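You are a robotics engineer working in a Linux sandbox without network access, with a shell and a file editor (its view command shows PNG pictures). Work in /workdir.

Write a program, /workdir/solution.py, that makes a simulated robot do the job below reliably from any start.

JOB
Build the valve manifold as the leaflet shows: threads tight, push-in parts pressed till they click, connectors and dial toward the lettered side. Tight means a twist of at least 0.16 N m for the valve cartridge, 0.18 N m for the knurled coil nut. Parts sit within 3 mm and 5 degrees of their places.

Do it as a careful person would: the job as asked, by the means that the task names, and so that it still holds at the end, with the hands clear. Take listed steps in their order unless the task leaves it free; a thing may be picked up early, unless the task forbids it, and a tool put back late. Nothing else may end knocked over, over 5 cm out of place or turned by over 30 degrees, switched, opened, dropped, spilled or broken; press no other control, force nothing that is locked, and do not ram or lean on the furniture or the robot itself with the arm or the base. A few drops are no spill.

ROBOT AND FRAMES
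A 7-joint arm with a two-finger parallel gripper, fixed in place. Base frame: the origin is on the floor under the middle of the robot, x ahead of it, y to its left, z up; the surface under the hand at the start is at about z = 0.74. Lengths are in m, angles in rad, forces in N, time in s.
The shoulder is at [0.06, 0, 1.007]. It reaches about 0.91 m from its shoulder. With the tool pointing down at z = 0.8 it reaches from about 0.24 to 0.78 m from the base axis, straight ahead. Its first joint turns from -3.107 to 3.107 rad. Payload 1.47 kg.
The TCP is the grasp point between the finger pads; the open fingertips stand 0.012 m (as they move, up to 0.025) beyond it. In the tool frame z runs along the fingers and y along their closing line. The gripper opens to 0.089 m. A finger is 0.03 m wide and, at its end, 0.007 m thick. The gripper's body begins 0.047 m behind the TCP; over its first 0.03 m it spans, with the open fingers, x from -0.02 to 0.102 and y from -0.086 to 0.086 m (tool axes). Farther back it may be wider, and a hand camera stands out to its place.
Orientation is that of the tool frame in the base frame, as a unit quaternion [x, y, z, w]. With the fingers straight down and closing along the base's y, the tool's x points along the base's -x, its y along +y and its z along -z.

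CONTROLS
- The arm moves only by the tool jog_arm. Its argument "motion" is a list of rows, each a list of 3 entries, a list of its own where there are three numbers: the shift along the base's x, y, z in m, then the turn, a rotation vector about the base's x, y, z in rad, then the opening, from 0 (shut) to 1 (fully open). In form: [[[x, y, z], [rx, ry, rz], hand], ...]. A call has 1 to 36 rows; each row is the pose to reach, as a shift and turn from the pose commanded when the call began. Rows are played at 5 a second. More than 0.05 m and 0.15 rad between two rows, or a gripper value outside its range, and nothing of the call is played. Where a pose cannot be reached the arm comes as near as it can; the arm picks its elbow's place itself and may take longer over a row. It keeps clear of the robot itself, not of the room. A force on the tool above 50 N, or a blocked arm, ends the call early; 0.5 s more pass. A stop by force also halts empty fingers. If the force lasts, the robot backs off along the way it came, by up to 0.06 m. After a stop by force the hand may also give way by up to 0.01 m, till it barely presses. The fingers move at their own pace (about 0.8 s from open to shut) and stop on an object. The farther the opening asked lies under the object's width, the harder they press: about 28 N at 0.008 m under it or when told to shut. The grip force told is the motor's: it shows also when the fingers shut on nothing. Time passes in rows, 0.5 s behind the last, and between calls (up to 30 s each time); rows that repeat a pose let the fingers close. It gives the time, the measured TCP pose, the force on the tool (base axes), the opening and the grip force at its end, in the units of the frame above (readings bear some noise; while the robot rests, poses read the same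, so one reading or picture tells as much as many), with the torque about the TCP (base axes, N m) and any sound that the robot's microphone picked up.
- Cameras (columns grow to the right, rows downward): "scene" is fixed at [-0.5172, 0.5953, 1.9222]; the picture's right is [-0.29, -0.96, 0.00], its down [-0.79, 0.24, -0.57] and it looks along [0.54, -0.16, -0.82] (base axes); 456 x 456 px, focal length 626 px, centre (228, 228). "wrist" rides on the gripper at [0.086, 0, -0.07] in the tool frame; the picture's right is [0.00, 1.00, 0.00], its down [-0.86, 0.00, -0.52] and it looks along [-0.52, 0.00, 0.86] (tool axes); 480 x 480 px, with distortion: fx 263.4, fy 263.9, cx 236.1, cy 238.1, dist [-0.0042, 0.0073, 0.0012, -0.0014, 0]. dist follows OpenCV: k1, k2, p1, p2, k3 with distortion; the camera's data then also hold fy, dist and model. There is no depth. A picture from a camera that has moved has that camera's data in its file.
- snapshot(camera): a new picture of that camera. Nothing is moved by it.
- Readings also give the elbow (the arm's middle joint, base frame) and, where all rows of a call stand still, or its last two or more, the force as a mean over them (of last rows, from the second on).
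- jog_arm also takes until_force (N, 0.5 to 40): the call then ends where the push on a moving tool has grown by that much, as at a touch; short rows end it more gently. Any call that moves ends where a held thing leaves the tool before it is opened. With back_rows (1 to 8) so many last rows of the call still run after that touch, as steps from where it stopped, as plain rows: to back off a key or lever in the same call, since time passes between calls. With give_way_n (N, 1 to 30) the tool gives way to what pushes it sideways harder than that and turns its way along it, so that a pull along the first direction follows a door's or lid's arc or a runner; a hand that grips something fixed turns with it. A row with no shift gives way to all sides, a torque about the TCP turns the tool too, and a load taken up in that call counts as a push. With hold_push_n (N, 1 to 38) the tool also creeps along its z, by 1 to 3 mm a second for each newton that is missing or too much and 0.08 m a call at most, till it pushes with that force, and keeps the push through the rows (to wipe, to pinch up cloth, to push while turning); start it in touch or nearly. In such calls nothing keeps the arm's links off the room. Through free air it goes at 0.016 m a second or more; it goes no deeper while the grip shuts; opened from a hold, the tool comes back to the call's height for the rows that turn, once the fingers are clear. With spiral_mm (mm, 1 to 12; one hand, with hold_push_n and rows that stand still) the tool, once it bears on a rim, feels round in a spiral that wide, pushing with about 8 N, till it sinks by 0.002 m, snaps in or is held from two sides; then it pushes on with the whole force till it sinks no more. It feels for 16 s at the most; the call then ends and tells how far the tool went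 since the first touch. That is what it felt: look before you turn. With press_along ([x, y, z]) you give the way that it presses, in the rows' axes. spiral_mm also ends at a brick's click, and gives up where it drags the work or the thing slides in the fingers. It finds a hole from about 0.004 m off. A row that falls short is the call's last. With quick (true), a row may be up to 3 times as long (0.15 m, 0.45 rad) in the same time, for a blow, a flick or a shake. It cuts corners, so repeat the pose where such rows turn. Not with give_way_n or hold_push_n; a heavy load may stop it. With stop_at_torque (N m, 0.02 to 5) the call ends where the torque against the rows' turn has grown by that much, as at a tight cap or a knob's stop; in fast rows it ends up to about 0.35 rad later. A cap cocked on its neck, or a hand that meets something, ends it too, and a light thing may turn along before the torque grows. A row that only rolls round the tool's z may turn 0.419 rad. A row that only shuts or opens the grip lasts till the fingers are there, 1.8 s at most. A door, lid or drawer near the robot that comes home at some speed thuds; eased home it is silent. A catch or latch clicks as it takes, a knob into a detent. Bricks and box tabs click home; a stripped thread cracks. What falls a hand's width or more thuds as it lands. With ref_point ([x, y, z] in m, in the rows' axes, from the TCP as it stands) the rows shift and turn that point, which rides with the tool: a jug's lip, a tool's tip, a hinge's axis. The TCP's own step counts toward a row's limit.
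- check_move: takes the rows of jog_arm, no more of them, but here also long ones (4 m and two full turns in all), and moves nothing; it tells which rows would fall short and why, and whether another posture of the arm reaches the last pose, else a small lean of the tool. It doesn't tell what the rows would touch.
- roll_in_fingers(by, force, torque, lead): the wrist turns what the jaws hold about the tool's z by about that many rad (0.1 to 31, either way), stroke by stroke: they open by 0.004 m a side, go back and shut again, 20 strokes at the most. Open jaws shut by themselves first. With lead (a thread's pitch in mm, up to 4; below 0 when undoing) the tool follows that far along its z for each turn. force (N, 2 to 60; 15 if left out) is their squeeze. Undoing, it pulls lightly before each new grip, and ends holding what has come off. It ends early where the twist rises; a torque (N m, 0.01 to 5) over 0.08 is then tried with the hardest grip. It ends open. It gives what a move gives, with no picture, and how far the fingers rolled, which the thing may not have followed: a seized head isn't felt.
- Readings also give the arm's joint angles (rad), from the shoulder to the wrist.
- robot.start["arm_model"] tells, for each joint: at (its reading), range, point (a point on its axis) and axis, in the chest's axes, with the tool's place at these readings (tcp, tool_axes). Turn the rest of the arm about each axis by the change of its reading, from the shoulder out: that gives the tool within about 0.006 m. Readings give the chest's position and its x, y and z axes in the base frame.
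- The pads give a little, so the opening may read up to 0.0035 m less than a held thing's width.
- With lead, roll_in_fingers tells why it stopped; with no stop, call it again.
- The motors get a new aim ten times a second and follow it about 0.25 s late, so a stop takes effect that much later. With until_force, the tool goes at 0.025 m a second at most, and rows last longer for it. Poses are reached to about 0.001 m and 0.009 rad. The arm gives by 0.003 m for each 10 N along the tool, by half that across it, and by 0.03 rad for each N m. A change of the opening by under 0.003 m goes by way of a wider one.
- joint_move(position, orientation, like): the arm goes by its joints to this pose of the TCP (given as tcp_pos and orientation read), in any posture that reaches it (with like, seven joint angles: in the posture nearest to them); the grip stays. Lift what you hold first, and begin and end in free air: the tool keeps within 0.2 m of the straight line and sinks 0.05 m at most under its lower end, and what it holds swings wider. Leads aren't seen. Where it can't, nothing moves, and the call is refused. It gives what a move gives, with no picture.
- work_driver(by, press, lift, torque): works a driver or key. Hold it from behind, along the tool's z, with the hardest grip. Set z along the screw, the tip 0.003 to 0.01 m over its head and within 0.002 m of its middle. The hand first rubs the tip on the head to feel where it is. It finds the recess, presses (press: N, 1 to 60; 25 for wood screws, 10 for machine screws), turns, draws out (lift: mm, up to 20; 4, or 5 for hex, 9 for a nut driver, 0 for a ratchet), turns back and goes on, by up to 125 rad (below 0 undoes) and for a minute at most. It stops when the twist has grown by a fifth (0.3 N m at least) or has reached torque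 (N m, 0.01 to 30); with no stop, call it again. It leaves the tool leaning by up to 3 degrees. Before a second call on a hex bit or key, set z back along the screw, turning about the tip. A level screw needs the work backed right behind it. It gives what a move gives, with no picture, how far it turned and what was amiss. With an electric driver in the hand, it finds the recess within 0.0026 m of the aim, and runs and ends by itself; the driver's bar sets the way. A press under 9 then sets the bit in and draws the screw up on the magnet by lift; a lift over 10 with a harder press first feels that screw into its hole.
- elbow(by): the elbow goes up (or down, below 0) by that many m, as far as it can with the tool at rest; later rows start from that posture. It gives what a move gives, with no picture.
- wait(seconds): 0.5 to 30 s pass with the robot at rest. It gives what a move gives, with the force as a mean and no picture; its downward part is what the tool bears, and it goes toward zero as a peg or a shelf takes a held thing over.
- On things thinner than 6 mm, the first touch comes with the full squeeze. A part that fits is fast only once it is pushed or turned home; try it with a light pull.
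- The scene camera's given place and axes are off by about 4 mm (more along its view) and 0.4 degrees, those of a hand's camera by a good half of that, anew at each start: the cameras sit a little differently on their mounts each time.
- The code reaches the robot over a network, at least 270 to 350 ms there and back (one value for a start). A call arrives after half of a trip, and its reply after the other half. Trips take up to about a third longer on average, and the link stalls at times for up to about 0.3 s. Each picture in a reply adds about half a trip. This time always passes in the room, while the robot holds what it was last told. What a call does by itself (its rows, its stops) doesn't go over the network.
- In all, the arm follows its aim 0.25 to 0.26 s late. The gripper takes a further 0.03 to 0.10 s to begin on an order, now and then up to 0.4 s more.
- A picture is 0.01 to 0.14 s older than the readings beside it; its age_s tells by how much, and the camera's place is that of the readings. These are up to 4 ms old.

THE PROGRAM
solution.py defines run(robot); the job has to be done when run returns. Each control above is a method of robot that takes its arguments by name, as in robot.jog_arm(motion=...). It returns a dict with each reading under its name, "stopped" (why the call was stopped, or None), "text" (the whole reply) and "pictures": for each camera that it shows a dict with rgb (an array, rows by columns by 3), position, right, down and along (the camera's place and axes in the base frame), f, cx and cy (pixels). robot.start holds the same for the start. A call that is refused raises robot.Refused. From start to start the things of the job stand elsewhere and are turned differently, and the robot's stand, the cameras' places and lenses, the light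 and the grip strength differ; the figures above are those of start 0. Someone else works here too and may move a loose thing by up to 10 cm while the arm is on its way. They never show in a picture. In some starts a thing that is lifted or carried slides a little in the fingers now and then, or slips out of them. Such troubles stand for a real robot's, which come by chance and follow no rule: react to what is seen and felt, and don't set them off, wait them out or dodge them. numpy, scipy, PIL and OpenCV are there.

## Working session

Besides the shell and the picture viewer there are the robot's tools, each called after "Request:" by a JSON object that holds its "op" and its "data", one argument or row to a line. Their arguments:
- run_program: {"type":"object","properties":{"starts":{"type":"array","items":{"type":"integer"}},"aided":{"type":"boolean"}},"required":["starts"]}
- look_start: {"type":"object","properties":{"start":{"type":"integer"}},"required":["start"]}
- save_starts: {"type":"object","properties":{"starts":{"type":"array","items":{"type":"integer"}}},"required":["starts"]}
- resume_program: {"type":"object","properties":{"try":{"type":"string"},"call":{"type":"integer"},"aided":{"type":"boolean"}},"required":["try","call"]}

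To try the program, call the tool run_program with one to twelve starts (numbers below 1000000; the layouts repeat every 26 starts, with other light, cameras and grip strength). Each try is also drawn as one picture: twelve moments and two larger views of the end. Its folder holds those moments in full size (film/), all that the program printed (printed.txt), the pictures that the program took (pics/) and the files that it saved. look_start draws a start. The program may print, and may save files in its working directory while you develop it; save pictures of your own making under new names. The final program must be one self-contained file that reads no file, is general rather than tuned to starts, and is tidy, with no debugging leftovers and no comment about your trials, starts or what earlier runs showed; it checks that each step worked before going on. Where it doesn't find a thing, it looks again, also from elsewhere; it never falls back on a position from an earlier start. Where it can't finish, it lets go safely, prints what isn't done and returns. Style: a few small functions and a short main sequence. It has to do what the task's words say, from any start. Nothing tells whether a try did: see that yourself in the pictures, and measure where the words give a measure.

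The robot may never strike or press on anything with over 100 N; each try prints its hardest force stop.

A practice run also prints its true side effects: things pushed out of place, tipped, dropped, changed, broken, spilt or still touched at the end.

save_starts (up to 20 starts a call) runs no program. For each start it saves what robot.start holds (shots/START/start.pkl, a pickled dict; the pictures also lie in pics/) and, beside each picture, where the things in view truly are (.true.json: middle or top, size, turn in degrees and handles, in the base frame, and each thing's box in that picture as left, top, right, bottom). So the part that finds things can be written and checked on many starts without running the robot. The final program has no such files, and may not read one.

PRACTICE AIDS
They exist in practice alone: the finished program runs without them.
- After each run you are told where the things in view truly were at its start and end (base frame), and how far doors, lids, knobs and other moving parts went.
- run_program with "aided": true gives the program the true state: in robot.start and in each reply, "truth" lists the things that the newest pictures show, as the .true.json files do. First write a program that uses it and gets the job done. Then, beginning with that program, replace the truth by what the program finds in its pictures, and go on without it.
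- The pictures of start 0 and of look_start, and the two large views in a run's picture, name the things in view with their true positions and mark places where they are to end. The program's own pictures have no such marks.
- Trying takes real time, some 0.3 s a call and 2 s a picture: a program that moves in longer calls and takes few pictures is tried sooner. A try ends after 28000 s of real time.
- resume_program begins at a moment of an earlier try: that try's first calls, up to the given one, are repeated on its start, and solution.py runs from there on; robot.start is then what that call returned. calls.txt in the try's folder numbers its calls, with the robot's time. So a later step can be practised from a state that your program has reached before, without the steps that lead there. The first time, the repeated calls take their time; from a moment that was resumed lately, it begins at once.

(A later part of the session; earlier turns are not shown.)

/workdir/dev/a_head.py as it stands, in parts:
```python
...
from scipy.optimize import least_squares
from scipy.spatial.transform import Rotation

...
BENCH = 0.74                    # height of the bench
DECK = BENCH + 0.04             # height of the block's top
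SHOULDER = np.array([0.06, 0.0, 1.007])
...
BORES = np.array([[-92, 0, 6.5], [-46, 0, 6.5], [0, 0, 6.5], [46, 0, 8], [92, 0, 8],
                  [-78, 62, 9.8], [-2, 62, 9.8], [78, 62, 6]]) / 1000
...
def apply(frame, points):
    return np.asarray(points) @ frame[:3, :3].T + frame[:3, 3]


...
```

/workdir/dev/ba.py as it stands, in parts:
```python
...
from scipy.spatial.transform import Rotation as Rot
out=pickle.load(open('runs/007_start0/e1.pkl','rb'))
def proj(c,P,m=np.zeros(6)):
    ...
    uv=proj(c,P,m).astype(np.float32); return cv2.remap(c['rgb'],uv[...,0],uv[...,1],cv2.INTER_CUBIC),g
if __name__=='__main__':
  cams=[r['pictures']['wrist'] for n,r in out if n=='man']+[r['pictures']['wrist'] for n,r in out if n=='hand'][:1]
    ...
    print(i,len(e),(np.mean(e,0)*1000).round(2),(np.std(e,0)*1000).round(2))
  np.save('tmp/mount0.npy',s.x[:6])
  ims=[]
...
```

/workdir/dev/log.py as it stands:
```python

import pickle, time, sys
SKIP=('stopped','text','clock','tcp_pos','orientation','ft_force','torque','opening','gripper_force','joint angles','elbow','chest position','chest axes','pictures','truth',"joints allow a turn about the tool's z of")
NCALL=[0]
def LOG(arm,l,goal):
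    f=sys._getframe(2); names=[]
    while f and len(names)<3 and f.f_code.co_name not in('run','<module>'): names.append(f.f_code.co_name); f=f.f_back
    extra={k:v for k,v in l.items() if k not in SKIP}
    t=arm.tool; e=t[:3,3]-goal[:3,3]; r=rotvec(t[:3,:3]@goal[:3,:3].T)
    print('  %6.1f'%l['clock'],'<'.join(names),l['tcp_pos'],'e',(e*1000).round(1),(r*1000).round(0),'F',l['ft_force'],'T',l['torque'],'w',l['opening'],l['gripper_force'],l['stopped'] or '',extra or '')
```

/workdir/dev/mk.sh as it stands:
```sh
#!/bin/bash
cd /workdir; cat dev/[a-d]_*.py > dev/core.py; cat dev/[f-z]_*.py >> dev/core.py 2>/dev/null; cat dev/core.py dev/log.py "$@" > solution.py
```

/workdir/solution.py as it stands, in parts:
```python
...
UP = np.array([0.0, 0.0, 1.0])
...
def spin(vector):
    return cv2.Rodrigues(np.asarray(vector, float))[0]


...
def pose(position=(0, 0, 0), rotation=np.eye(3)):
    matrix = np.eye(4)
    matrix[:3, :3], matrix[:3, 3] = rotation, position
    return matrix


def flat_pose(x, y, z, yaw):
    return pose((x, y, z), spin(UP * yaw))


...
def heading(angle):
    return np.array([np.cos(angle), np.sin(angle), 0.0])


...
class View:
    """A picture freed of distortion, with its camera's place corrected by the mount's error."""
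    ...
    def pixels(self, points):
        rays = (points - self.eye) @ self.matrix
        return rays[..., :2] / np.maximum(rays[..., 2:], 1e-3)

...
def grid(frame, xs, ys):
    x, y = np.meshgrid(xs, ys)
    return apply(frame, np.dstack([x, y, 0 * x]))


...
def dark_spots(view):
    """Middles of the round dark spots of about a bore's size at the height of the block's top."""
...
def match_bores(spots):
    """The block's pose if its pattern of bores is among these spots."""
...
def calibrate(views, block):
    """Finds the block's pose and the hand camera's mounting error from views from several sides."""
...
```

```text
    27.6 swing [0.4717, -0.1496, 1.0198] e [-0.2 -0.2 -0.2] [ 3. -0.  1.] F [-0.2, 0.5, 0.1] T [0.01, -0.01, -0.01] w 0.0889 0.1  
    29.5 swing [0.472, -0.3191, 1.0198] e [ 0.   0.3 -0.2] [ 3. -0.  3.] F [0.7, 0.1, -0.1] T [-0.02, 0.01, 0.0] w 0.0889 0.1  
    31.8 jog [0.4721, -0.3189, 1.0198] e [ 0.1  0.5 -0.2] [-1. -1.  3.] F [0.4, 0.2, 0.4] T [0.02, -0.01, 0.01] w 0.0889 0.0  {'mean force': [0.17, 0.2, 0.22]}
    33.6 swing [0.435, -0.2304, 0.9194] e [ 0.5  0.4 -0.6] [-1.  2. -1.] F [0.3, -0.7, 0.9] T [0.0, 0.04, 0.0] w 0.0889 0.2  
    35.0 jog [0.4342, -0.2297, 0.8493] e [-0.3  1.1 -0.7] [-1.  2.  1.] F [0.1, 0.0, -0.6] T [-0.01, -0.01, 0.02] w 0.0889 0.0  
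    36.7 jog [0.433, -0.2296, 0.9216] e [-1.5  1.2  1.6] [-2. -1.  1.] F [0.2, 0.6, -0.4] T [-0.03, 0.02, 0.01] w 0.0889 0.0  
    39.3 swing [0.3237, 0.1734, 0.9197] e [-0.7  0.4 -0.3] [-2. -1.  2.] F [0.3, 0.4, -0.2] T [0.0, -0.01, 0.01] w 0.0889 0.1  
    40.8 jog [0.3253, 0.1723, 0.8501] e [ 0.9 -0.7  0.1] [0. 0. 2.] F [0.7, -0.7, 0.5] T [0.02, -0.03, -0.02] w 0.0889 0.1  
    42.5 jog [0.325, 0.1721, 0.9209] e [ 0.6 -0.9  0.9] [ 3. -3.  2.] F [0.1, 0.3, 0.3] T [-0.01, -0.01, 0.0] w 0.0889 0.0  
    44.6 swing [0.2962, 0.2465, 0.9199] e [-0.2 -0.5 -0.1] [0. 0. 3.] F [0.1, 1.1, 0.0] T [-0.03, 0.0, -0.01] w 0.0889 0.0  
    46.0 jog [0.2963, 0.2475, 0.8502] e [-0.1  0.5  0.2] [0. 0. 5.] F [0.0, 0.2, -1.0] T [0.0, 0.02, 0.03] w 0.0889 0.1

start 21: the program ran to its end; ended at 48 s after 32 calls; force stops 0; side effects: none; picture: runs/008_start21/film.png
truly, at the start (base frame, m): gauze strainer middle [0.604, 0.114, 0.749], turned 165.0 degrees; solenoid coil middle [0.549, 0.161, 0.76], turned -56.0 degrees; gauze strainer middle [0.708, 0.065, 0.749], turned -26.0 degrees; solenoid coil middle [0.584, 0.25, 0.76], turned -162.0 degrees; steel poppet middle [0.418, 0.517, 0.751], turned -60.0 degrees; steel poppet middle [0.261, 0.237, 0.751], turned -162.0 degrees; valve cartridge middle [0.259, 0.777, 0.778], turned -124.0 degrees; knurled coil nut middle [0.497, 0.278, 0.747], turned -122.0 degrees; coil connector middle [0.438, 0.217, 0.757], turned -9.0 degrees; valve cartridge middle [0.026, 0.768, 0.778], turned 177.0 degrees; knurled coil nut middle [0.592, 0.405, 0.747], turned -50.0 degrees; coil connector middle [0.366, 0.211, 0.757], turned -38.0 degrees; brass bung middle [0.175, 0.353, 0.752], turned -175.0 degrees; brass bung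 middle [0.102, 0.47, 0.752], turned -131.0 degrees; red dust stopper middle [0.276, 0.564, 0.751], turned -163.0 degrees; red dust stopper middle [0.345, 0.624, 0.751], turned 70.0 degrees
truly, at the end (base frame, m): gauze strainer middle [0.604, 0.114, 0.749], turned 165.0 degrees; solenoid coil middle [0.549, 0.161, 0.76], turned -56.0 degrees; gauze strainer middle [0.708, 0.065, 0.749], turned -26.0 degrees; solenoid coil middle [0.584, 0.25, 0.76], turned -162.0 degrees; steel poppet middle [0.418, 0.517, 0.751], turned -60.0 degrees; steel poppet middle [0.261, 0.237, 0.751], turned -162.0 degrees; valve cartridge middle [0.259, 0.777, 0.778], turned -124.0 degrees; knurled coil nut middle [0.497, 0.278, 0.747], turned -122.0 degrees; coil connector middle [0.438, 0.217, 0.757], turned -9.0 degrees; valve cartridge middle [0.026, 0.768, 0.778], turned 177.0 degrees; knurled coil nut middle [0.592, 0.405, 0.747], turned -50.0 degrees; coil connector middle [0.366, 0.211, 0.757], turned -38.0 degrees; brass bung middle [0.175, 0.353, 0.752], turned -175.0 degrees; brass bung middle [0.102, 0.47, 0.752], turned -131.0 degrees; red dust stopper middle [0.345, 0.624, 0.751], turned 70.0 degrees; red dust stopper middle [0.178, 0.635, 0.751], turned -8.0 degrees
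          0.78      ]
 [ 0.          0.          0.          1.        ]]
     6.4 swing [0.3542, 0.3968, 0.9298] e [-0.4  0.3 -0.2] [ 1.  2. -1.] F [0.0, 0.4, -0.1] T [0.03, 0.01, 0.04] w 0.0888 0.0  
     9.6 swing [0.3224, 0.3641, 0.9299] e [-0.4 -0.6 -0.1] [ 2. -4.  0.] F [0.5, 0.3, 0.3] T [-0.01, 0.0, -0.03] w 0.0888 0.2  
    12.9 swing [0.3549, 0.3964, 0.93] e [ 0.3 -0.1  0. ] [2. 4. 2.] F [-0.3, -0.1, 0.0] T [-0.03, -0.01, -0.01] w 0.0888 0.1  
CAL [0.33346491 0.3752197 ] -45.2374991445179 [ 0.4 -0.9 -1.4 -1.8 -2.2  2.3] 0.20862923297091654
    16.9 swing [0.032, 0.6687, 1.02] e [-0.4 -0.2  0. ] [ 1.  2. -0.] F [-0.7, 0.8, -0.2] T [0.01, -0.01, -0.01] w 0.0888 0.1  
    19.5 swing [0.1511, 0.5879, 1.0203] e [ 0.6 -0.2  0.3] [ 3.  1. -2.] F [0.1, -0.5, 0.2] T [-0.03, 0.04, -0.01] w 0.0888 0.1  
    22.2 swing [0.2693, 0.4682, 1.0203] e [-0.9  0.8  0.3] [ 2.  4. -0.] F [-0.6, 0.2, 0.3] T [-0.04, 0.02, 0.03] w 0.0888 0.1  
    24.1 swing [0.3895, 0.3465, 1.0202] e [-0.4 -0.2  0.2] [ 4.  5. -0.] F [-0.2, 0.4, -0.2] T [0.04, 0.01, 0.01] w 0.0888 0.0  
    26.2 swing [0.509, 0.2267, 1.0199] e [-0.6  0.7 -0.1] [-1.  3.  1.] F [0.5, 0.1, -0.2] T [0.02, -0.01, -0.01] w 0.0888 0.1  
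    28.1 swing [0.6292, 0.1055, 1.0199] e [-0.1  0.2 -0.1] [ 2.  4. -0.] F [0.2, -1.0, -0.7] T [0.0, 0.01, -0.03] w 0.0888 0.0  
    30.4 jog [0.629, 0.1053, 1.0203] e [-0.3  0.   0.3] [-2.  1. -0.] F [-0.2, -0.1, 0.2] T [0.04, 0.01, -0.02] w 0.0888 0.0  {'mean force': [-0.05, -0.32, 0.22]}
    32.8 swing [0.2666, 0.2111, 0.9197] e [-0.3 -0.1 -0.3] [-4.  1. -1.] F [0.3, -0.5, 0.3] T [0.02, 0.0, -0.01] w 0.0888 0.1  
    34.2 jog [0.2663, 0.2113, 0.851] e [-0.6  0.1  1. ] [-2.  1. -1.] F [0.4, 0.6, 0.8] T [0.02, 0.01, -0.01] w 0.0888 0.0  
    35.9 jog [0.2658, 0.2105, 0.9209] e [-1.1 -0.7  0.9] [0. 0. 1.] F [0.0, 0.1, 0.6] T [-0.06, 0.02, -0.01] w 0.0888 0.1  
    38.7 swing [0.2619, 0.5094, 0.9197] e [-0.1 -0.2 -0.3] [ 0.  0. -1.] F [-0.6, 0.2, -0.2] T [0.0, 0.01, 0.01] w 0.0888 0.0  
    40.8 jog [0.2624, 0.5103, 0.8512] e [0.4 0.7 1.2] [ 0.  0. -1.] F [-0.1, 0.8, -0.2] T [0.02, 0.01, 0.03] w 0.0888 0.0  
    42.5 jog [0.262, 0.5089, 0.9201] e [ 0.  -0.7  0.1] [ 0.  0. -1.] F [0.5, 1.1, -0.2] T [0.0, 0.0, 0.02] w 0.0888 0.1  
    45.9 swing [0.4955, 0.285, 0.92] e [-0.2 -0.5  0. ] [-2.  1.  2.] F [0.9, -0.2, -0.3] T [-0.01, 0.02, 0.02] w 0.0888 0.1  
    47.3 jog [0.4954, 0.2855, 0.8493] e [-0.3 -0.  -0.7] [-2.  1.  3.] F [-0.4, 0.8, 0.6] T [-0.01, -0.01, -0.01] w 0.0888 0.0

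start 24: the program ran to its end; ended at 39 s after 24 calls; force stops 0; side effects: none; picture: runs/008_start24/film.png
truly, at the start (base frame, m): gauze strainer middle [0.577, 0.135, 0.749], turned -161.0 degrees; solenoid coil middle [0.452, 0.182, 0.76], turned -15.0 degrees; gauze strainer middle [0.61, 0.188, 0.749], turned -28.0 degrees; solenoid coil middle [0.565, -0.029, 0.76], turned 159.0 degrees; steel poppet middle [0.424, 0.536, 0.751], turned -135.0 degrees; steel poppet middle [0.191, 0.328, 0.751], turned 73.0 degrees; valve cartridge middle [0.157, 0.408, 0.778], turned 10.0 degrees; knurled coil nut middle [0.583, 0.352, 0.747], turned 102.0 degrees; coil connector middle [0.346, 0.213, 0.757], turned -159.0 degrees; valve cartridge middle [0.168, 0.708, 0.778], turned -172.0 degrees; knurled coil nut middle [0.676, 0.074, 0.747], turned -59.0 degrees; coil connector middle [0.409, 0.088, 0.757], turned 179.0 degrees; brass bung middle [0.047, 0.485, 0.752], turned -167.0 degrees; brass bung middle [0.264, 0.272, 0.752], turned -29.0 degrees; red dust stopper middle [0.074, 0.774, 0.751], turned -175.0 degrees; red dust stopper middle [0.245, 0.594, 0.751], turned -75.0 degrees
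truly, at the end (base frame, m): gauze strainer middle [0.577, 0.135, 0.749], turned -161.0 degrees; solenoid coil middle [0.452, 0.182, 0.76], turned -15.0 degrees; gauze strainer middle [0.61, 0.188, 0.749], turned -28.0 degrees; solenoid coil middle [0.565, -0.029, 0.76], turned 159.0 degrees; steel poppet middle [0.191, 0.328, 0.751], turned 73.0 degrees; valve cartridge middle [0.157, 0.408, 0.778], turned 10.0 degrees; coil connector middle [0.346, 0.213, 0.757], turned -159.0 degrees; knurled coil nut middle [0.676, 0.074, 0.747], turned -59.0 degrees; coil connector middle [0.409, 0.088, 0.757], turned 179.0 degrees; brass bung middle [0.047, 0.485, 0.752], turned -167.0 degrees; brass bung middle [0.264, 0.272, 0.752], turned -29.0 degrees; red dust stopper middle [0.23, 0.525, 0.751], turned -1.0 degrees; small pressure gauge middle [0.184, 0.644, 0.751], turned 30.0 degrees; machined manifold block middle [0.357, 0.4, 0.761], turned -45.0 degrees
     2.8 swing [0.4338, 0.3624, 1.0299] e [ 0.5  0.4 -0.1] [-1.  2. -4.] F [-0.2, -1.0, 1.0] T [0.05, 0.04, -0.02] w 0.0889 0.1  
[[ 0.70710678  0.70710678  0.          0.33206217]
 [-0.70710678  0.70710678  0.          0.37634651]
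 [ 0.          0.          1.          0.78      ]
 [ 0.          0.          0.          1.        ]]
     6.5 swing [0.3539, 0.399, 0.9296] e [-0.1  0.7 -0.4] [-4.  2.  5.] F [0.1, -0.2, -1.3] T [0.04, -0.04, -0.02] w 0.0889 0.0  
     9.9 swing [0.3217, 0.3666, 0.9302] e [-0.5  0.2  0.2] [ 2. -6. -1.] F [0.3, 0.4, 0.0] T [0.03, -0.01, -0.02] w 0.0889 0.1  
    13.3 swing [0.3543, 0.3982, 0.9292] e [ 0.3 -0.1 -0.8] [ 1. -3.  0.] F [-0.3, -0.2, 0.7] T [-0.02, 0.02, 0.01] w 0.0889 0.1  
CAL [0.33218964 0.37500762] -45.32130597105219 [-0.5 -1.2  4.2 -7.2  0.7  4.4] 0.14504654998741306
    17.2 swing [0.0314, 0.6689, 1.0206] e [-0.3 -0.2  0.6] [-1. -2.  1.] F [-0.1, -0.1, -1.0] T [0.0, -0.01, 0.0] w 0.0889 0.1  
    19.8 swing [0.1497, 0.5876, 1.0205] e [ 0.2 -0.6  0.5] [0. 0. 1.] F [0.4, 0.2, -0.9] T [-0.01, 0.05, 0.0] w 0.0889 0.0  
    22.6 swing [0.2682, 0.4681, 1.0194] e [-0.9  0.8 -0.6] [-1. -2.  1.] F [0.2, 0.2, -0.2] T [0.03, -0.01, 0.02] w 0.0889 0.1  
    24.7 swing [0.3889, 0.3467, 1.0196] e [ 0.3  0.3 -0.4] [ 2. -1.  1.] F [0.0, -0.1, -0.3] T [0.0, 0.02, 0.0] w 0.0889 0.0  
    26.9 swing [0.5083, 0.2261, 1.0204] e [0.2 0.6 0.4] [0. 0. 1.] F [-0.1, -0.3, 0.1] T [0.03, -0.02, -0.01] w 0.0889 0.1  
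    29.7 swing [0.6272, 0.1052, 1.0197] e [-0.5  0.6 -0.3] [-1. -2. -0.] F [-1.3, -0.5, -0.5] T [0.0, 0.0, 0.01] w 0.0889 0.1  
    32.1 jog [0.6273, 0.1051, 1.0197] e [-0.4  0.5 -0.3] [-1. -2.  1.] F [0.1, 0.2, -0.3] T [-0.01, -0.02, 0.01] w 0.0889 0.1  {'mean force': [-0.28, 0.05, 0.12]}
    36.4 swing [0.45, 0.1823, 0.9198] e [-0.2 -0.1 -0.2] [-2. -2. -3.] F [-0.8, -0.4, 0.7] T [0.0, -0.02, -0.02] w 0.0889 0.0  
    37.9 jog [0.4513, 0.1839, 0.8508] e [1.1 1.5 0.8] [-2. -2. -1.] F [-0.6, 0.9, -0.5] T [0.03, 0.0, -0.03] w 0.0889 0.1
```

```bash
cd /workdir; ls runs; grep -h CAL runs/*/printed.txt
```

```text
002_start1
004_start0
005_start0
006_start0
007_start0
008_start1
008_start11
008_start13
008_start15
008_start17
008_start18
008_start2
008_start21
008_start24
008_start4
008_start7
008_start9
CAL [0.40433387 0.37612097] -44.9930797451221 [-0.8 -0.5 -1.3  1.3 -2.  -4.5] 0.15010909099866981
CAL [0.36838152 0.33945127] -45.16632825886228 [-1.  -2.   2.4 -9.9  0.7  3.1] 0.1466202287095453
CAL [0.50122791 0.07948424] -89.89075623867672 [ 0.9 -0.9 -0.1 -0.9  0.4 -1.3] 0.16476946653952051
CAL [0.45133761 0.02942224] -90.00852440853242 [ 0.7 -0.8 -4.4 -2.5  3.4 -1.1] 0.15000183457046426
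CAL [0.40391404 0.37489429] -44.91261640549597 [ 1.4 -0.7  2.2 -2.3  2.5 -3.5] 0.14118694904163365
CAL [0.45173522 0.08055312] -89.96917956192159 [-1.7 -1.3  2.5 -4.6  2.4 -2.1] 0.15058284347413453
CAL [0.45160231 0.02990278] -90.1145179115041 [ 2.8  0.2  2.5 -2.6  3.3 -1.1] 0.14090122854606546
CAL [0.33346491 0.3752197 ] -45.2374991445179 [ 0.4 -0.9 -1.4 -1.8 -2.2  2.3] 0.20862923297091654
CAL [0.33218964 0.37500762] -45.32130597105219 [-0.5 -1.2  4.2 -7.2  0.7  4.4] 0.14504654998741306
CAL [0.45148645 0.02980329] -89.99840092223427 [-0.4 -1.9  2.9 -5.9  0.6 -0.6] 0.3837696445854175
CAL [0.4383274  0.34038477] -45.06761944037765 [ 0.6 -1.5  7.7 -4.6 -2.7  0.3] 0.17138005594488506
CAL [0.33265309 0.37565366] -44.95918211960306 [ 2.  -3.8  0.7  0.2  3.1 -0.5] 0.1526433443359782
```

```bash
cd /workdir; sed -i 's/^DECK = BENCH + 0.04  /DECK = BENCH + 0.042 /' dev/a_head.py; python3 -c "
import cv2,pickle,numpy as np
rows=[]
for s in (7,15,24):
    d=pickle.load(open(f'runs/008_start{s}/data.pkl','rb'))
    rows.append(np.hstack([r['pictures']['wrist']['rgb'][:400] for t,r,_ in d['views'] if t=='survey'][:4]))
cv2.imwrite('tmp/a.png',np.vstack(rows)[...,::-1])
import glob
seen={}
allp=[]
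for f in glob.glob('runs/008*/data.pkl'):
    d=pickle.load(open(f,'rb')); B=np.linalg.inv(d['block'])
    for t,r,_ in d['views']:
        for x in r['truth']:
            seen[x['name']]=x
            if 'rack' in x['name']: print(f[5:16],(B@[*x['centre'],1]).round(3),x['yaw']); break
            elif 'manifold' not in x['name']: allp.append((B@[*x['centre'],1])[:2])
for k in seen:
    if k.split()[-1] in('gauge','rack','block'): print(seen[k])
print(np.min(allp,0),np.max(allp,0))
" | sort -u
```

```text
[-0.53452979 -0.1907237 ] [0.48916952 0.31643969]
```

View /workdir/tmp/a.png

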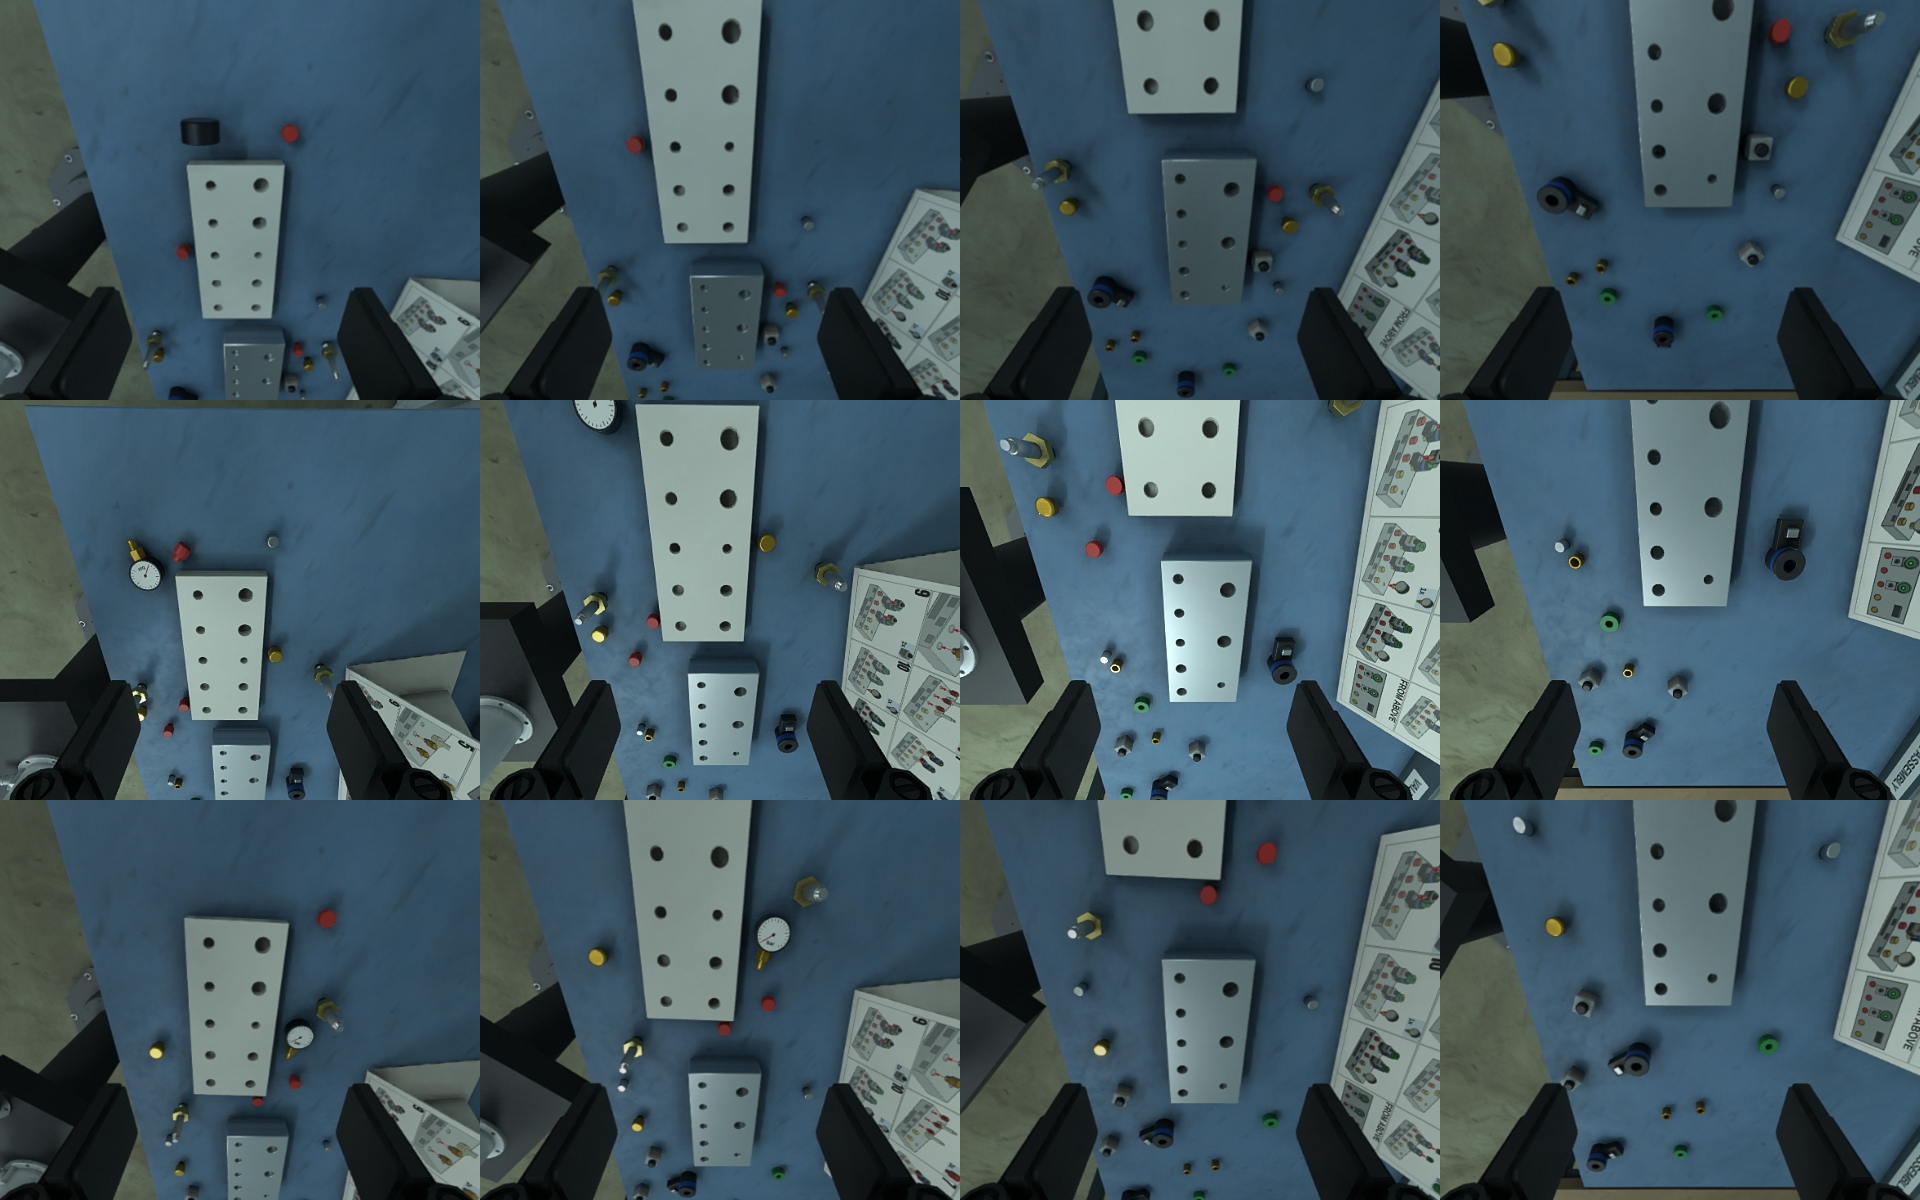

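```bash
cd /workdir; dev/mk.sh; cat > dev/t1.py <<'E'
exec(open('/workdir/solution.py').read())
out=pickle.load(open('runs/007_start0/e1.pkl','rb'))
vs=[View(r['pictures']['wrist']) for n,r in out if n=='man']
block,mount,e=calibrate(vs[:4],match_bores(dark_spots(vs[0]))); print(mount*1000,e); np.save('tmp/mount0.npy',mount)
def panel(v,F,w=(-.045,.045),h=(-.025,.025),res=.00015):
    xs=np.arange(*w,res); ys=np.arange(h[1],h[0],-res)
    uv=v.pixels(grid(F,xs,ys)).astype(np.float32)
    im=np.clip(cv2.remap(v.rgb,uv[...,0],uv[...,1],cv2.INTER_CUBIC)*1.6,0,255).astype(np.uint8)
    for x in np.arange(np.ceil(w[0]*200)/200,w[1],.005):
        u=int(round((x-w[0])/res)); big=abs(round(x*100)-x*100)<.01
        im[::6 if big else 20,min(u,im.shape[1]-1)]=(255,255,0)
        if big: cv2.putText(im,'%d'%round(x*1000),(u,12),0,.4,(255,255,255))
    for y in np.arange(np.ceil(h[0]*200)/200,h[1],.005):
        u=int(round((h[1]-y)/res)); big=abs(round(y*100)-y*100)<.01
        im[min(u,im.shape[0]-1),::6 if big else 20]=(255,255,0)
        if big: cv2.putText(im,'%d'%round(y*1000),(0,u),0,.4,(255,255,255))
    return im
W=[View(r['pictures']['wrist'],mount) for n,r in out]
import glob,json
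def load(f,m):
    c=json.load(open(f[:-4]+'.json')); c['rgb']=cv2.imread(f)[...,::-1].copy(); return View(c,m)
V=[load(f,mount) for f in sorted(glob.glob('runs/006_start0/pics/*wrist.png'))[1:]]
if __name__=='__main__':
  a=np.radians(38)
  r1=[panel(W[0],flat_pose(.231,.682,.751,a)),panel(V[9],flat_pose(.274,.316,.78,np.radians(63-90))),panel(V[9],flat_pose(.274,.316,.757,np.radians(63-90)))]
  def side(v,p,yaw=None):
    d=v.eye-p; yaw=np.arctan2(d[1],d[0]) if yaw is None else yaw; n=heading(yaw); return pose(p,np.c_[np.cross(UP,n),UP,n])
  g=np.array([.305,.605,.74]); F=side(W[5],g,np.radians(-108-90)); 
  F=F@pose(rotation=spin([0,0,np.pi/2]))
  r2=[panel(W[5],F,(-.01,.08)),panel(W[7],side(W[7],g,np.radians(-108))@pose(rotation=spin([0,0,np.pi/2])),(-.01,.08)),panel(V[6],flat_pose(.492,.303,.766,np.radians(9)))]
  d=pickle.load(open('runs/008_start24/data.pkl','rb')); v=[View(r['pictures']['wrist'],d['mount']) for t,r,_ in d['views'] if t=='survey'][1]
  r3=[panel(v,flat_pose(.184,.644,.751,np.radians(120))),panel(V[10],side(V[10],np.array([.274,.316,.74]))@pose(rotation=spin([0,0,np.pi/2])),(-.01,.08)),panel(V[7],side(V[7],np.array([.492,.303,.74]))@pose(rotation=spin([0,0,np.pi/2])),(-.02,.07))]
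  cv2.imwrite('tmp/a.png',np.vstack([np.hstack([x[:333,:600] for x in r]) for r in (r1,r2,r3)])[...,::-1])
E
python3 dev/t1.py
```

```text
[-0.68011097 -0.54056523 -0.34151261 -4.60759476  0.5655124  -0.04529756] 0.14784754100953362
```

View /workdir/tmp/a.png

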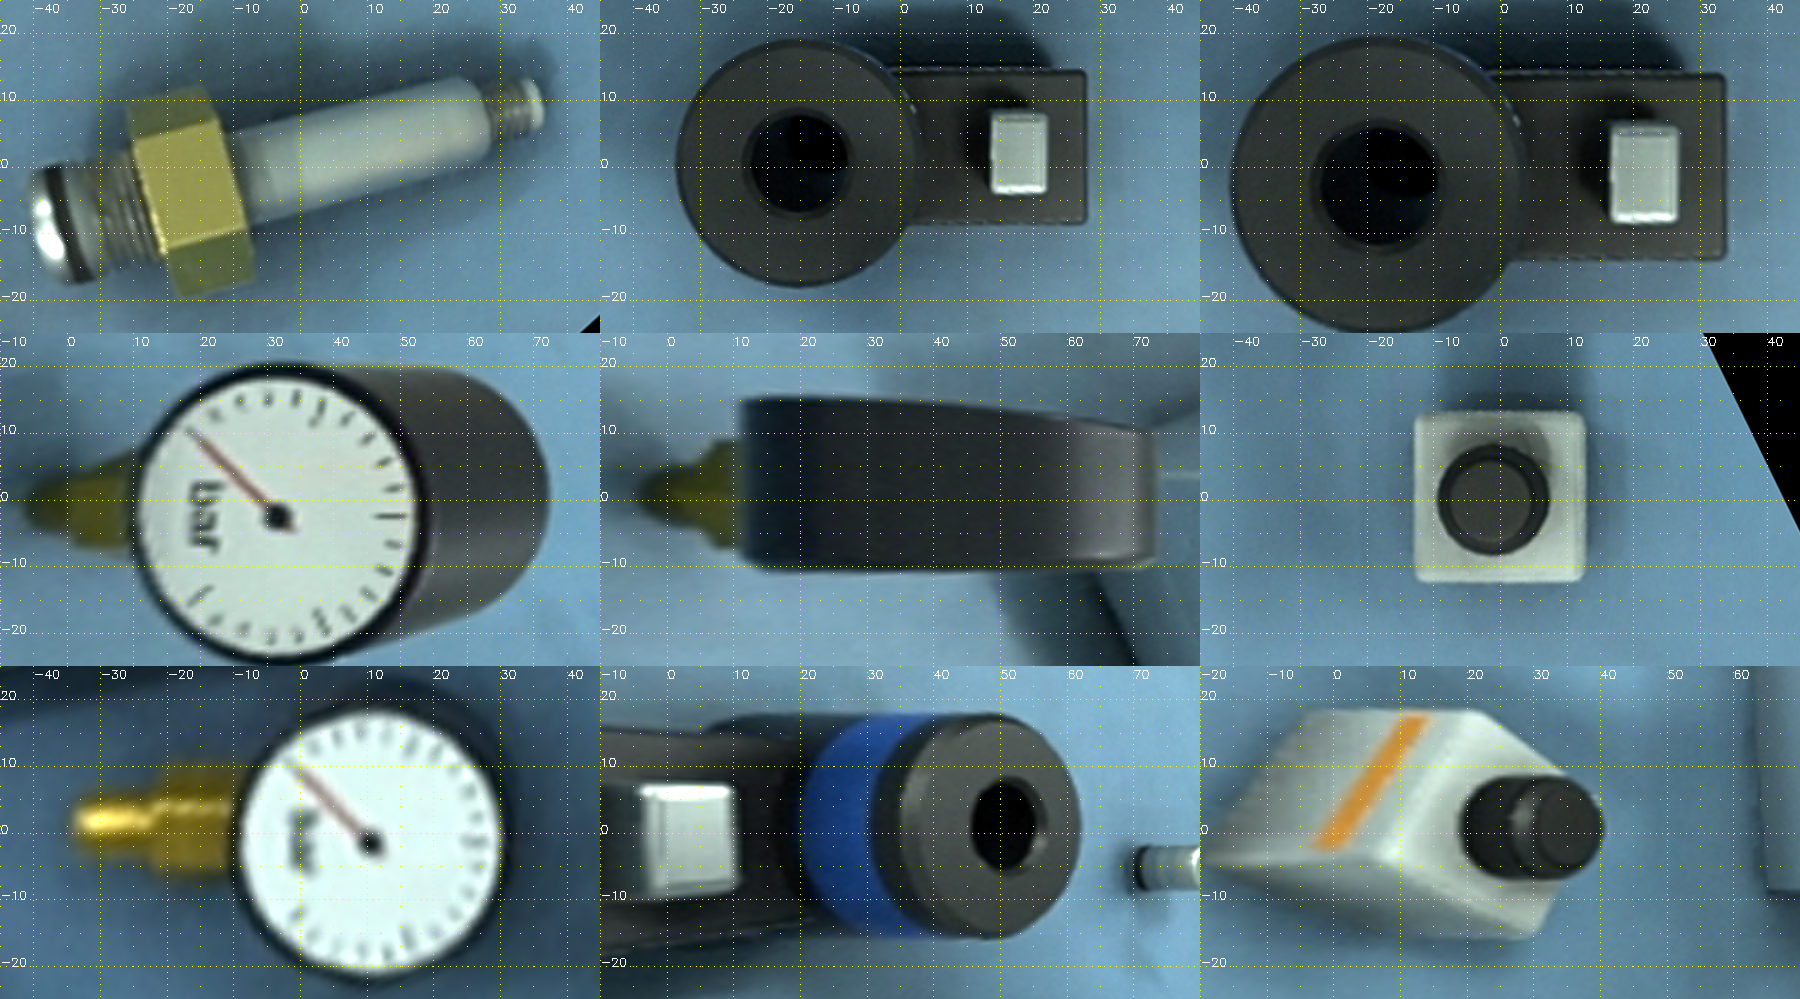

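```bash
cd /workdir; cat > dev/a_i_shapes.py <<'E'

# ---------------------------------------------------------------- shapes

BLUE, RED, GREEN, BRASS, BLACK, GREY, STEEL, BAND, ORANGE = range(9)    # colours; BLUE is the bench's


def rod(radius, low, high, sides=16):
    """Corners of a rod along z, from measures in mm."""
    turns = np.arange(sides) * 2 * np.pi / sides
    return np.array([[radius * np.cos(t), radius * np.sin(t), z] for z in {low, high} for t in turns]) / 1000


def box(xs, ys, zs):
    """Points on the edges of a box, from its limits in mm."""
    lines = [np.linspace(a, b, 2 + int(abs(b - a) // 40)) for a, b in (xs, ys, zs)]
    return np.array([p for p in itertools.product(*lines)
                     if sum(v in (line[0], line[-1]) for v, line in zip(p, lines)) >= 2]) / 1000


def dial(radius, back, front):
    """A round of the gauge's case, whose dial looks along x."""
    return rod(radius, back, front, 24)[:, [2, 0, 1]] + [0, 0, 0.044]


def skin(corners, gap=0.003):
    """Points all over the outside of a convex solid."""
    points = []
    for a, b, c in corners[ConvexHull(corners).simplices]:
        count = int(max(np.linalg.norm(b - a), np.linalg.norm(c - a), np.linalg.norm(c - b)) / gap) + 2
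        i, j = np.triu_indices(count)
        points.append(a + np.outer(i, b - a) / (count - 1) + np.outer(count - 1 - j, c - a) / (count - 1))
    points = np.vstack(points)
    return points[np.unique(np.round(points / gap * 1.3), axis=0, return_index=True)[1]]


class Shape:
    """Convex solids as (colour, corners, marks...); a mark is a flat patch (colour, corners) on its solid.

    The origin is at the middle of the foot. The rests are the ways in which the thing can lie,
    as (tilt, turn about its own axis) in degrees.
    """

    def __init__(self, *solids, rests=((0, 0),), gap=0.003):
        self.solids = solids
        self.corners = np.vstack([solid[1] for solid in solids])
        self.middles = np.array([solid[1].mean(0) for solid in solids])
        self.middle = (self.corners.min(0) + self.corners.max(0)) / 2
        self.height = self.corners[:, 2].max()
        self.skin = np.vstack([skin(solid[1], gap) for solid in solids])
        self.rests = [spin([0, np.radians(tilt), 0]) @ spin(UP * np.radians(turn)) for tilt, turn in rests]


ANY_WAY = ((0, 0), (90, 0), (180, 0))
SHAPES = {
    "block": Shape((STEEL, box((-114, 114), (-20, 88), (-42, 0)),
                    *[(BLACK, rod(1000 * r, 0, 0) + [x, y, 0]) for x, y, r in BORES]), gap=0.004),
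    "rack": Shape((GREY, box((-145, 145), (-60, 60), (0, 24))), gap=0.004),
    "leaflet": Shape((GREY, np.vstack([box((-212, 212), (-2, 2), (0, 330)) @ spin([np.pi / 6, 0, 0]),
                                       box((-200, 200), (0, 170), (0, 1))])), gap=0.008),
    "strainer": Shape((BRASS, rod(8.3, 0, 18), (BLACK, rod(5.3, 18, 18))), rests=ANY_WAY),
    "poppet": Shape((STEEL, rod(5.5, 0, 2)), (BLACK, rod(6.3, 2, 4.5)), (STEEL, rod(6.8, 4.5, 22)), rests=ANY_WAY),
    "cartridge": Shape((STEEL, rod(8, 0, 4)), (BLACK, rod(9, 4, 6)), (STEEL, rod(9, 6, 17)),
                       (BRASS, rod(15, 17, 29, 6)), (STEEL, rod(7, 29, 67)), (STEEL, rod(4, 67, 76)),
                       rests=((0, 0), (99, 90))),
    "bung": Shape((BRASS, rod(7, 0, 10)), (BRASS, rod(10.4, 10, 24)), rests=ANY_WAY),
    "stopper": Shape((RED, rod(6, 0, 9)), (RED, rod(9.4, 9, 23)), rests=ANY_WAY),
    "coil": Shape((BLACK, rod(19, 0, 18, 24)), (BAND, rod(19, 18, 31, 24)),
                  (BLACK, rod(18.7, 31, 40, 24)),
                  (BLACK, box((13, 49), (-13, 13), (0, 16))), (STEEL, box((31, 40), (-6.5, 6.5), (16, 25))),
                  rests=((0, 0), (180, 0), (90, 80), (90, -80))),
    "nut": Shape((GREEN, rod(14, 0, 15, 20), (BLACK, rod(5, 15, 15)), (BLACK, rod(5, 0, 0))), rests=((0, 0), (90, 0))),
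    "connector": Shape((GREY, box((-13, 13), (-13, 13), (0, 27)),
                        *[(ORANGE, box((x, x), (-11, 11), (16, 20))) for x in (-13, 13)]),
                       (BLACK, rod(7.5, 27, 35)), rests=((0, 0), (90, 0), (90, 90), (180, 0))),
    "gauge": Shape((BRASS, rod(5, 0, 12)), (BRASS, rod(8, 12, 23, 6)),
                   (BLACK, dial(22, -11, 11), (GREY, dial(19.5, 11, 11))),
                   rests=((0, 0), (90, 180), (90, 0), (67, 90), (67, -90))),
}


class Thing:
    def __init__(self, kind, frame):
        self.kind, self.shape, self.frame = kind, SHAPES[kind], frame

    @property
    def middle(self):
        return apply(self.frame, self.shape.middle)

    @property
    def upright(self):
        return self.frame[2, 2] > 0.98

    def draw(self, canvas, view, corner=(0, 0), zoom=1):
        """Paints the thing's colours as this view sees them on a canvas that shows a cut-out of it."""
        def paint(colour, corners):
            rays = corners @ matrix + offset
            rays = rays[rays[:, 2] > 0.01]
            if len(rays):
                outline = (rays[:, :2] / rays[:, 2:] * (16 * zoom) - shift).astype(np.int32)
                cv2.fillConvexPoly(canvas, cv2.convexHull(outline), colour, shift=4)

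        matrix, offset = self.frame[:3, :3].T @ view.matrix, (self.frame[:3, 3] - view.eye) @ view.matrix
        shift = 16 * (zoom * (np.asarray(corner) - 0.5) + 0.5)
        eye = (view.eye - self.frame[:3, 3]) @ self.frame[:3, :3]
        for index in np.argsort(-np.linalg.norm(self.shape.middles - eye, axis=1)):
            colour, corners, *marks = self.shape.solids[index]
            paint(colour, corners)
            for colour, corners in marks:
                flat = np.ptp(corners, axis=0).argmin()
                if (eye - corners[0])[flat] * (corners[0] - self.shape.middles[index])[flat] > 0:
                    paint(colour, corners)


def resting(kind, rest, x, y, yaw, level=BENCH):
    """The thing lying in this way on a surface, with its middle over x, y."""
    shape, rotation = SHAPES[kind], spin(UP * yaw) @ rest
    middle = rotation @ shape.middle
    return Thing(kind, pose((x - middle[0], y - middle[1], level - (shape.corners @ rotation[2]).min()), rotation))

E
sed -i 's/^from scipy.spatial.transform import Rotation/from scipy.spatial import ConvexHull\nfrom scipy.spatial.transform import Rotation/' dev/a_head.py
dev/mk.sh; cat > dev/data.py <<'E'
import glob,json,pickle,os
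KIND={'strainer':'strainer','coil':'coil','poppet':'poppet','cartridge':'cartridge','nut':'nut','connector':'connector','bung':'bung','stopper':'stopper','gauge':'gauge'}
def true_thing(t):
    k=KIND.get(t['name'].split()[-1])
    if k is None or t['tilt']>3: return None
    off=-90 if k in('coil','connector','gauge') else 0
    return resting(k,np.eye(3),*t['centre'][:2],np.radians(t['yaw']+off))
def load_set(f):
    d=pickle.load(open(f,'rb'))
    cal=[View(r['pictures']['wrist']) for t,r,_ in d['views'] if t=='cal']
    block,mount,e=calibrate(cal,match_bores(dark_spots(cal[1])))
    return d,block,mount
def overlay(v,th,size=50,zoom=5):
    c=np.round(v.pixels(th.middle)).astype(int)-size//2
    M=np.array([[zoom,0,-zoom*(c[0]-.5)-.5],[0,zoom,-zoom*(c[1]-.5)-.5]],float)
    im=np.clip(cv2.warpAffine(v.rgb,M,(size*zoom,size*zoom),flags=cv2.INTER_CUBIC)*1.5,0,255).astype(np.uint8)
    cv=np.zeros(im.shape[:2],np.uint8); th.draw(cv,v,c,zoom)
    e=(cv!=np.roll(cv,1,0))|(cv!=np.roll(cv,1,1)); e&=(np.add.outer(np.arange(size*zoom),np.arange(size*zoom))%4<2)
    im[e]=(255,0,255); return im
def tile(ims,n):
    h=max(i.shape[0] for i in ims); ims=[cv2.resize(i,(h,h)) for i in ims]; ims+=[ims[0]*0]*(-len(ims)%n)
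    return np.vstack([np.hstack(ims[i:i+n]) for i in range(0,len(ims),n)])[...,::-1]
E
cat > dev/t2.py <<'E'
__name__='x'
exec(open('/workdir/dev/t1.py').read()); exec(open('dev/data.py').read())
T={(t['name'].split()[-1],tuple(t['centre'][:2])):true_thing(t) for t in json.load(open('shots/0/pics/000_scene.true.json'))['things']}
g=resting('gauge',np.eye(3),.305,.605,np.radians(-108-90))
ims=[]
for i,k in enumerate([('strainer',(.45,.144)),('nut',(.618,.091)),('connector',(.492,.303)),('coil',(.274,.316)),('poppet',(.009,.516)),('stopper',(.055,.448)),('bung',(-.071,.628))]):
    for j in range(3):
        th=T[k] if (k[0],j)!=('coil',2) else resting('coil',np.eye(3),.235,.347,np.radians(64-90))
        ims.append(overlay(V[3*i+j],th,*((150,2) if k[0]=='coil' else (100,3) if k[0] in('connector','nut') else (60,5))))
ims+=[overlay(W[i],g,100,3) for i in (5,7)]+[overlay(W[0],T['cartridge',(.108,.768)],100,3)]
cv2.imwrite('tmp/a.png',tile(ims,6))
E
python3 dev/t2.py
```

```text
[-0.68011097 -0.54056523 -0.34151261 -4.60759476  0.5655124  -0.04529756] 0.14784754100953362
```

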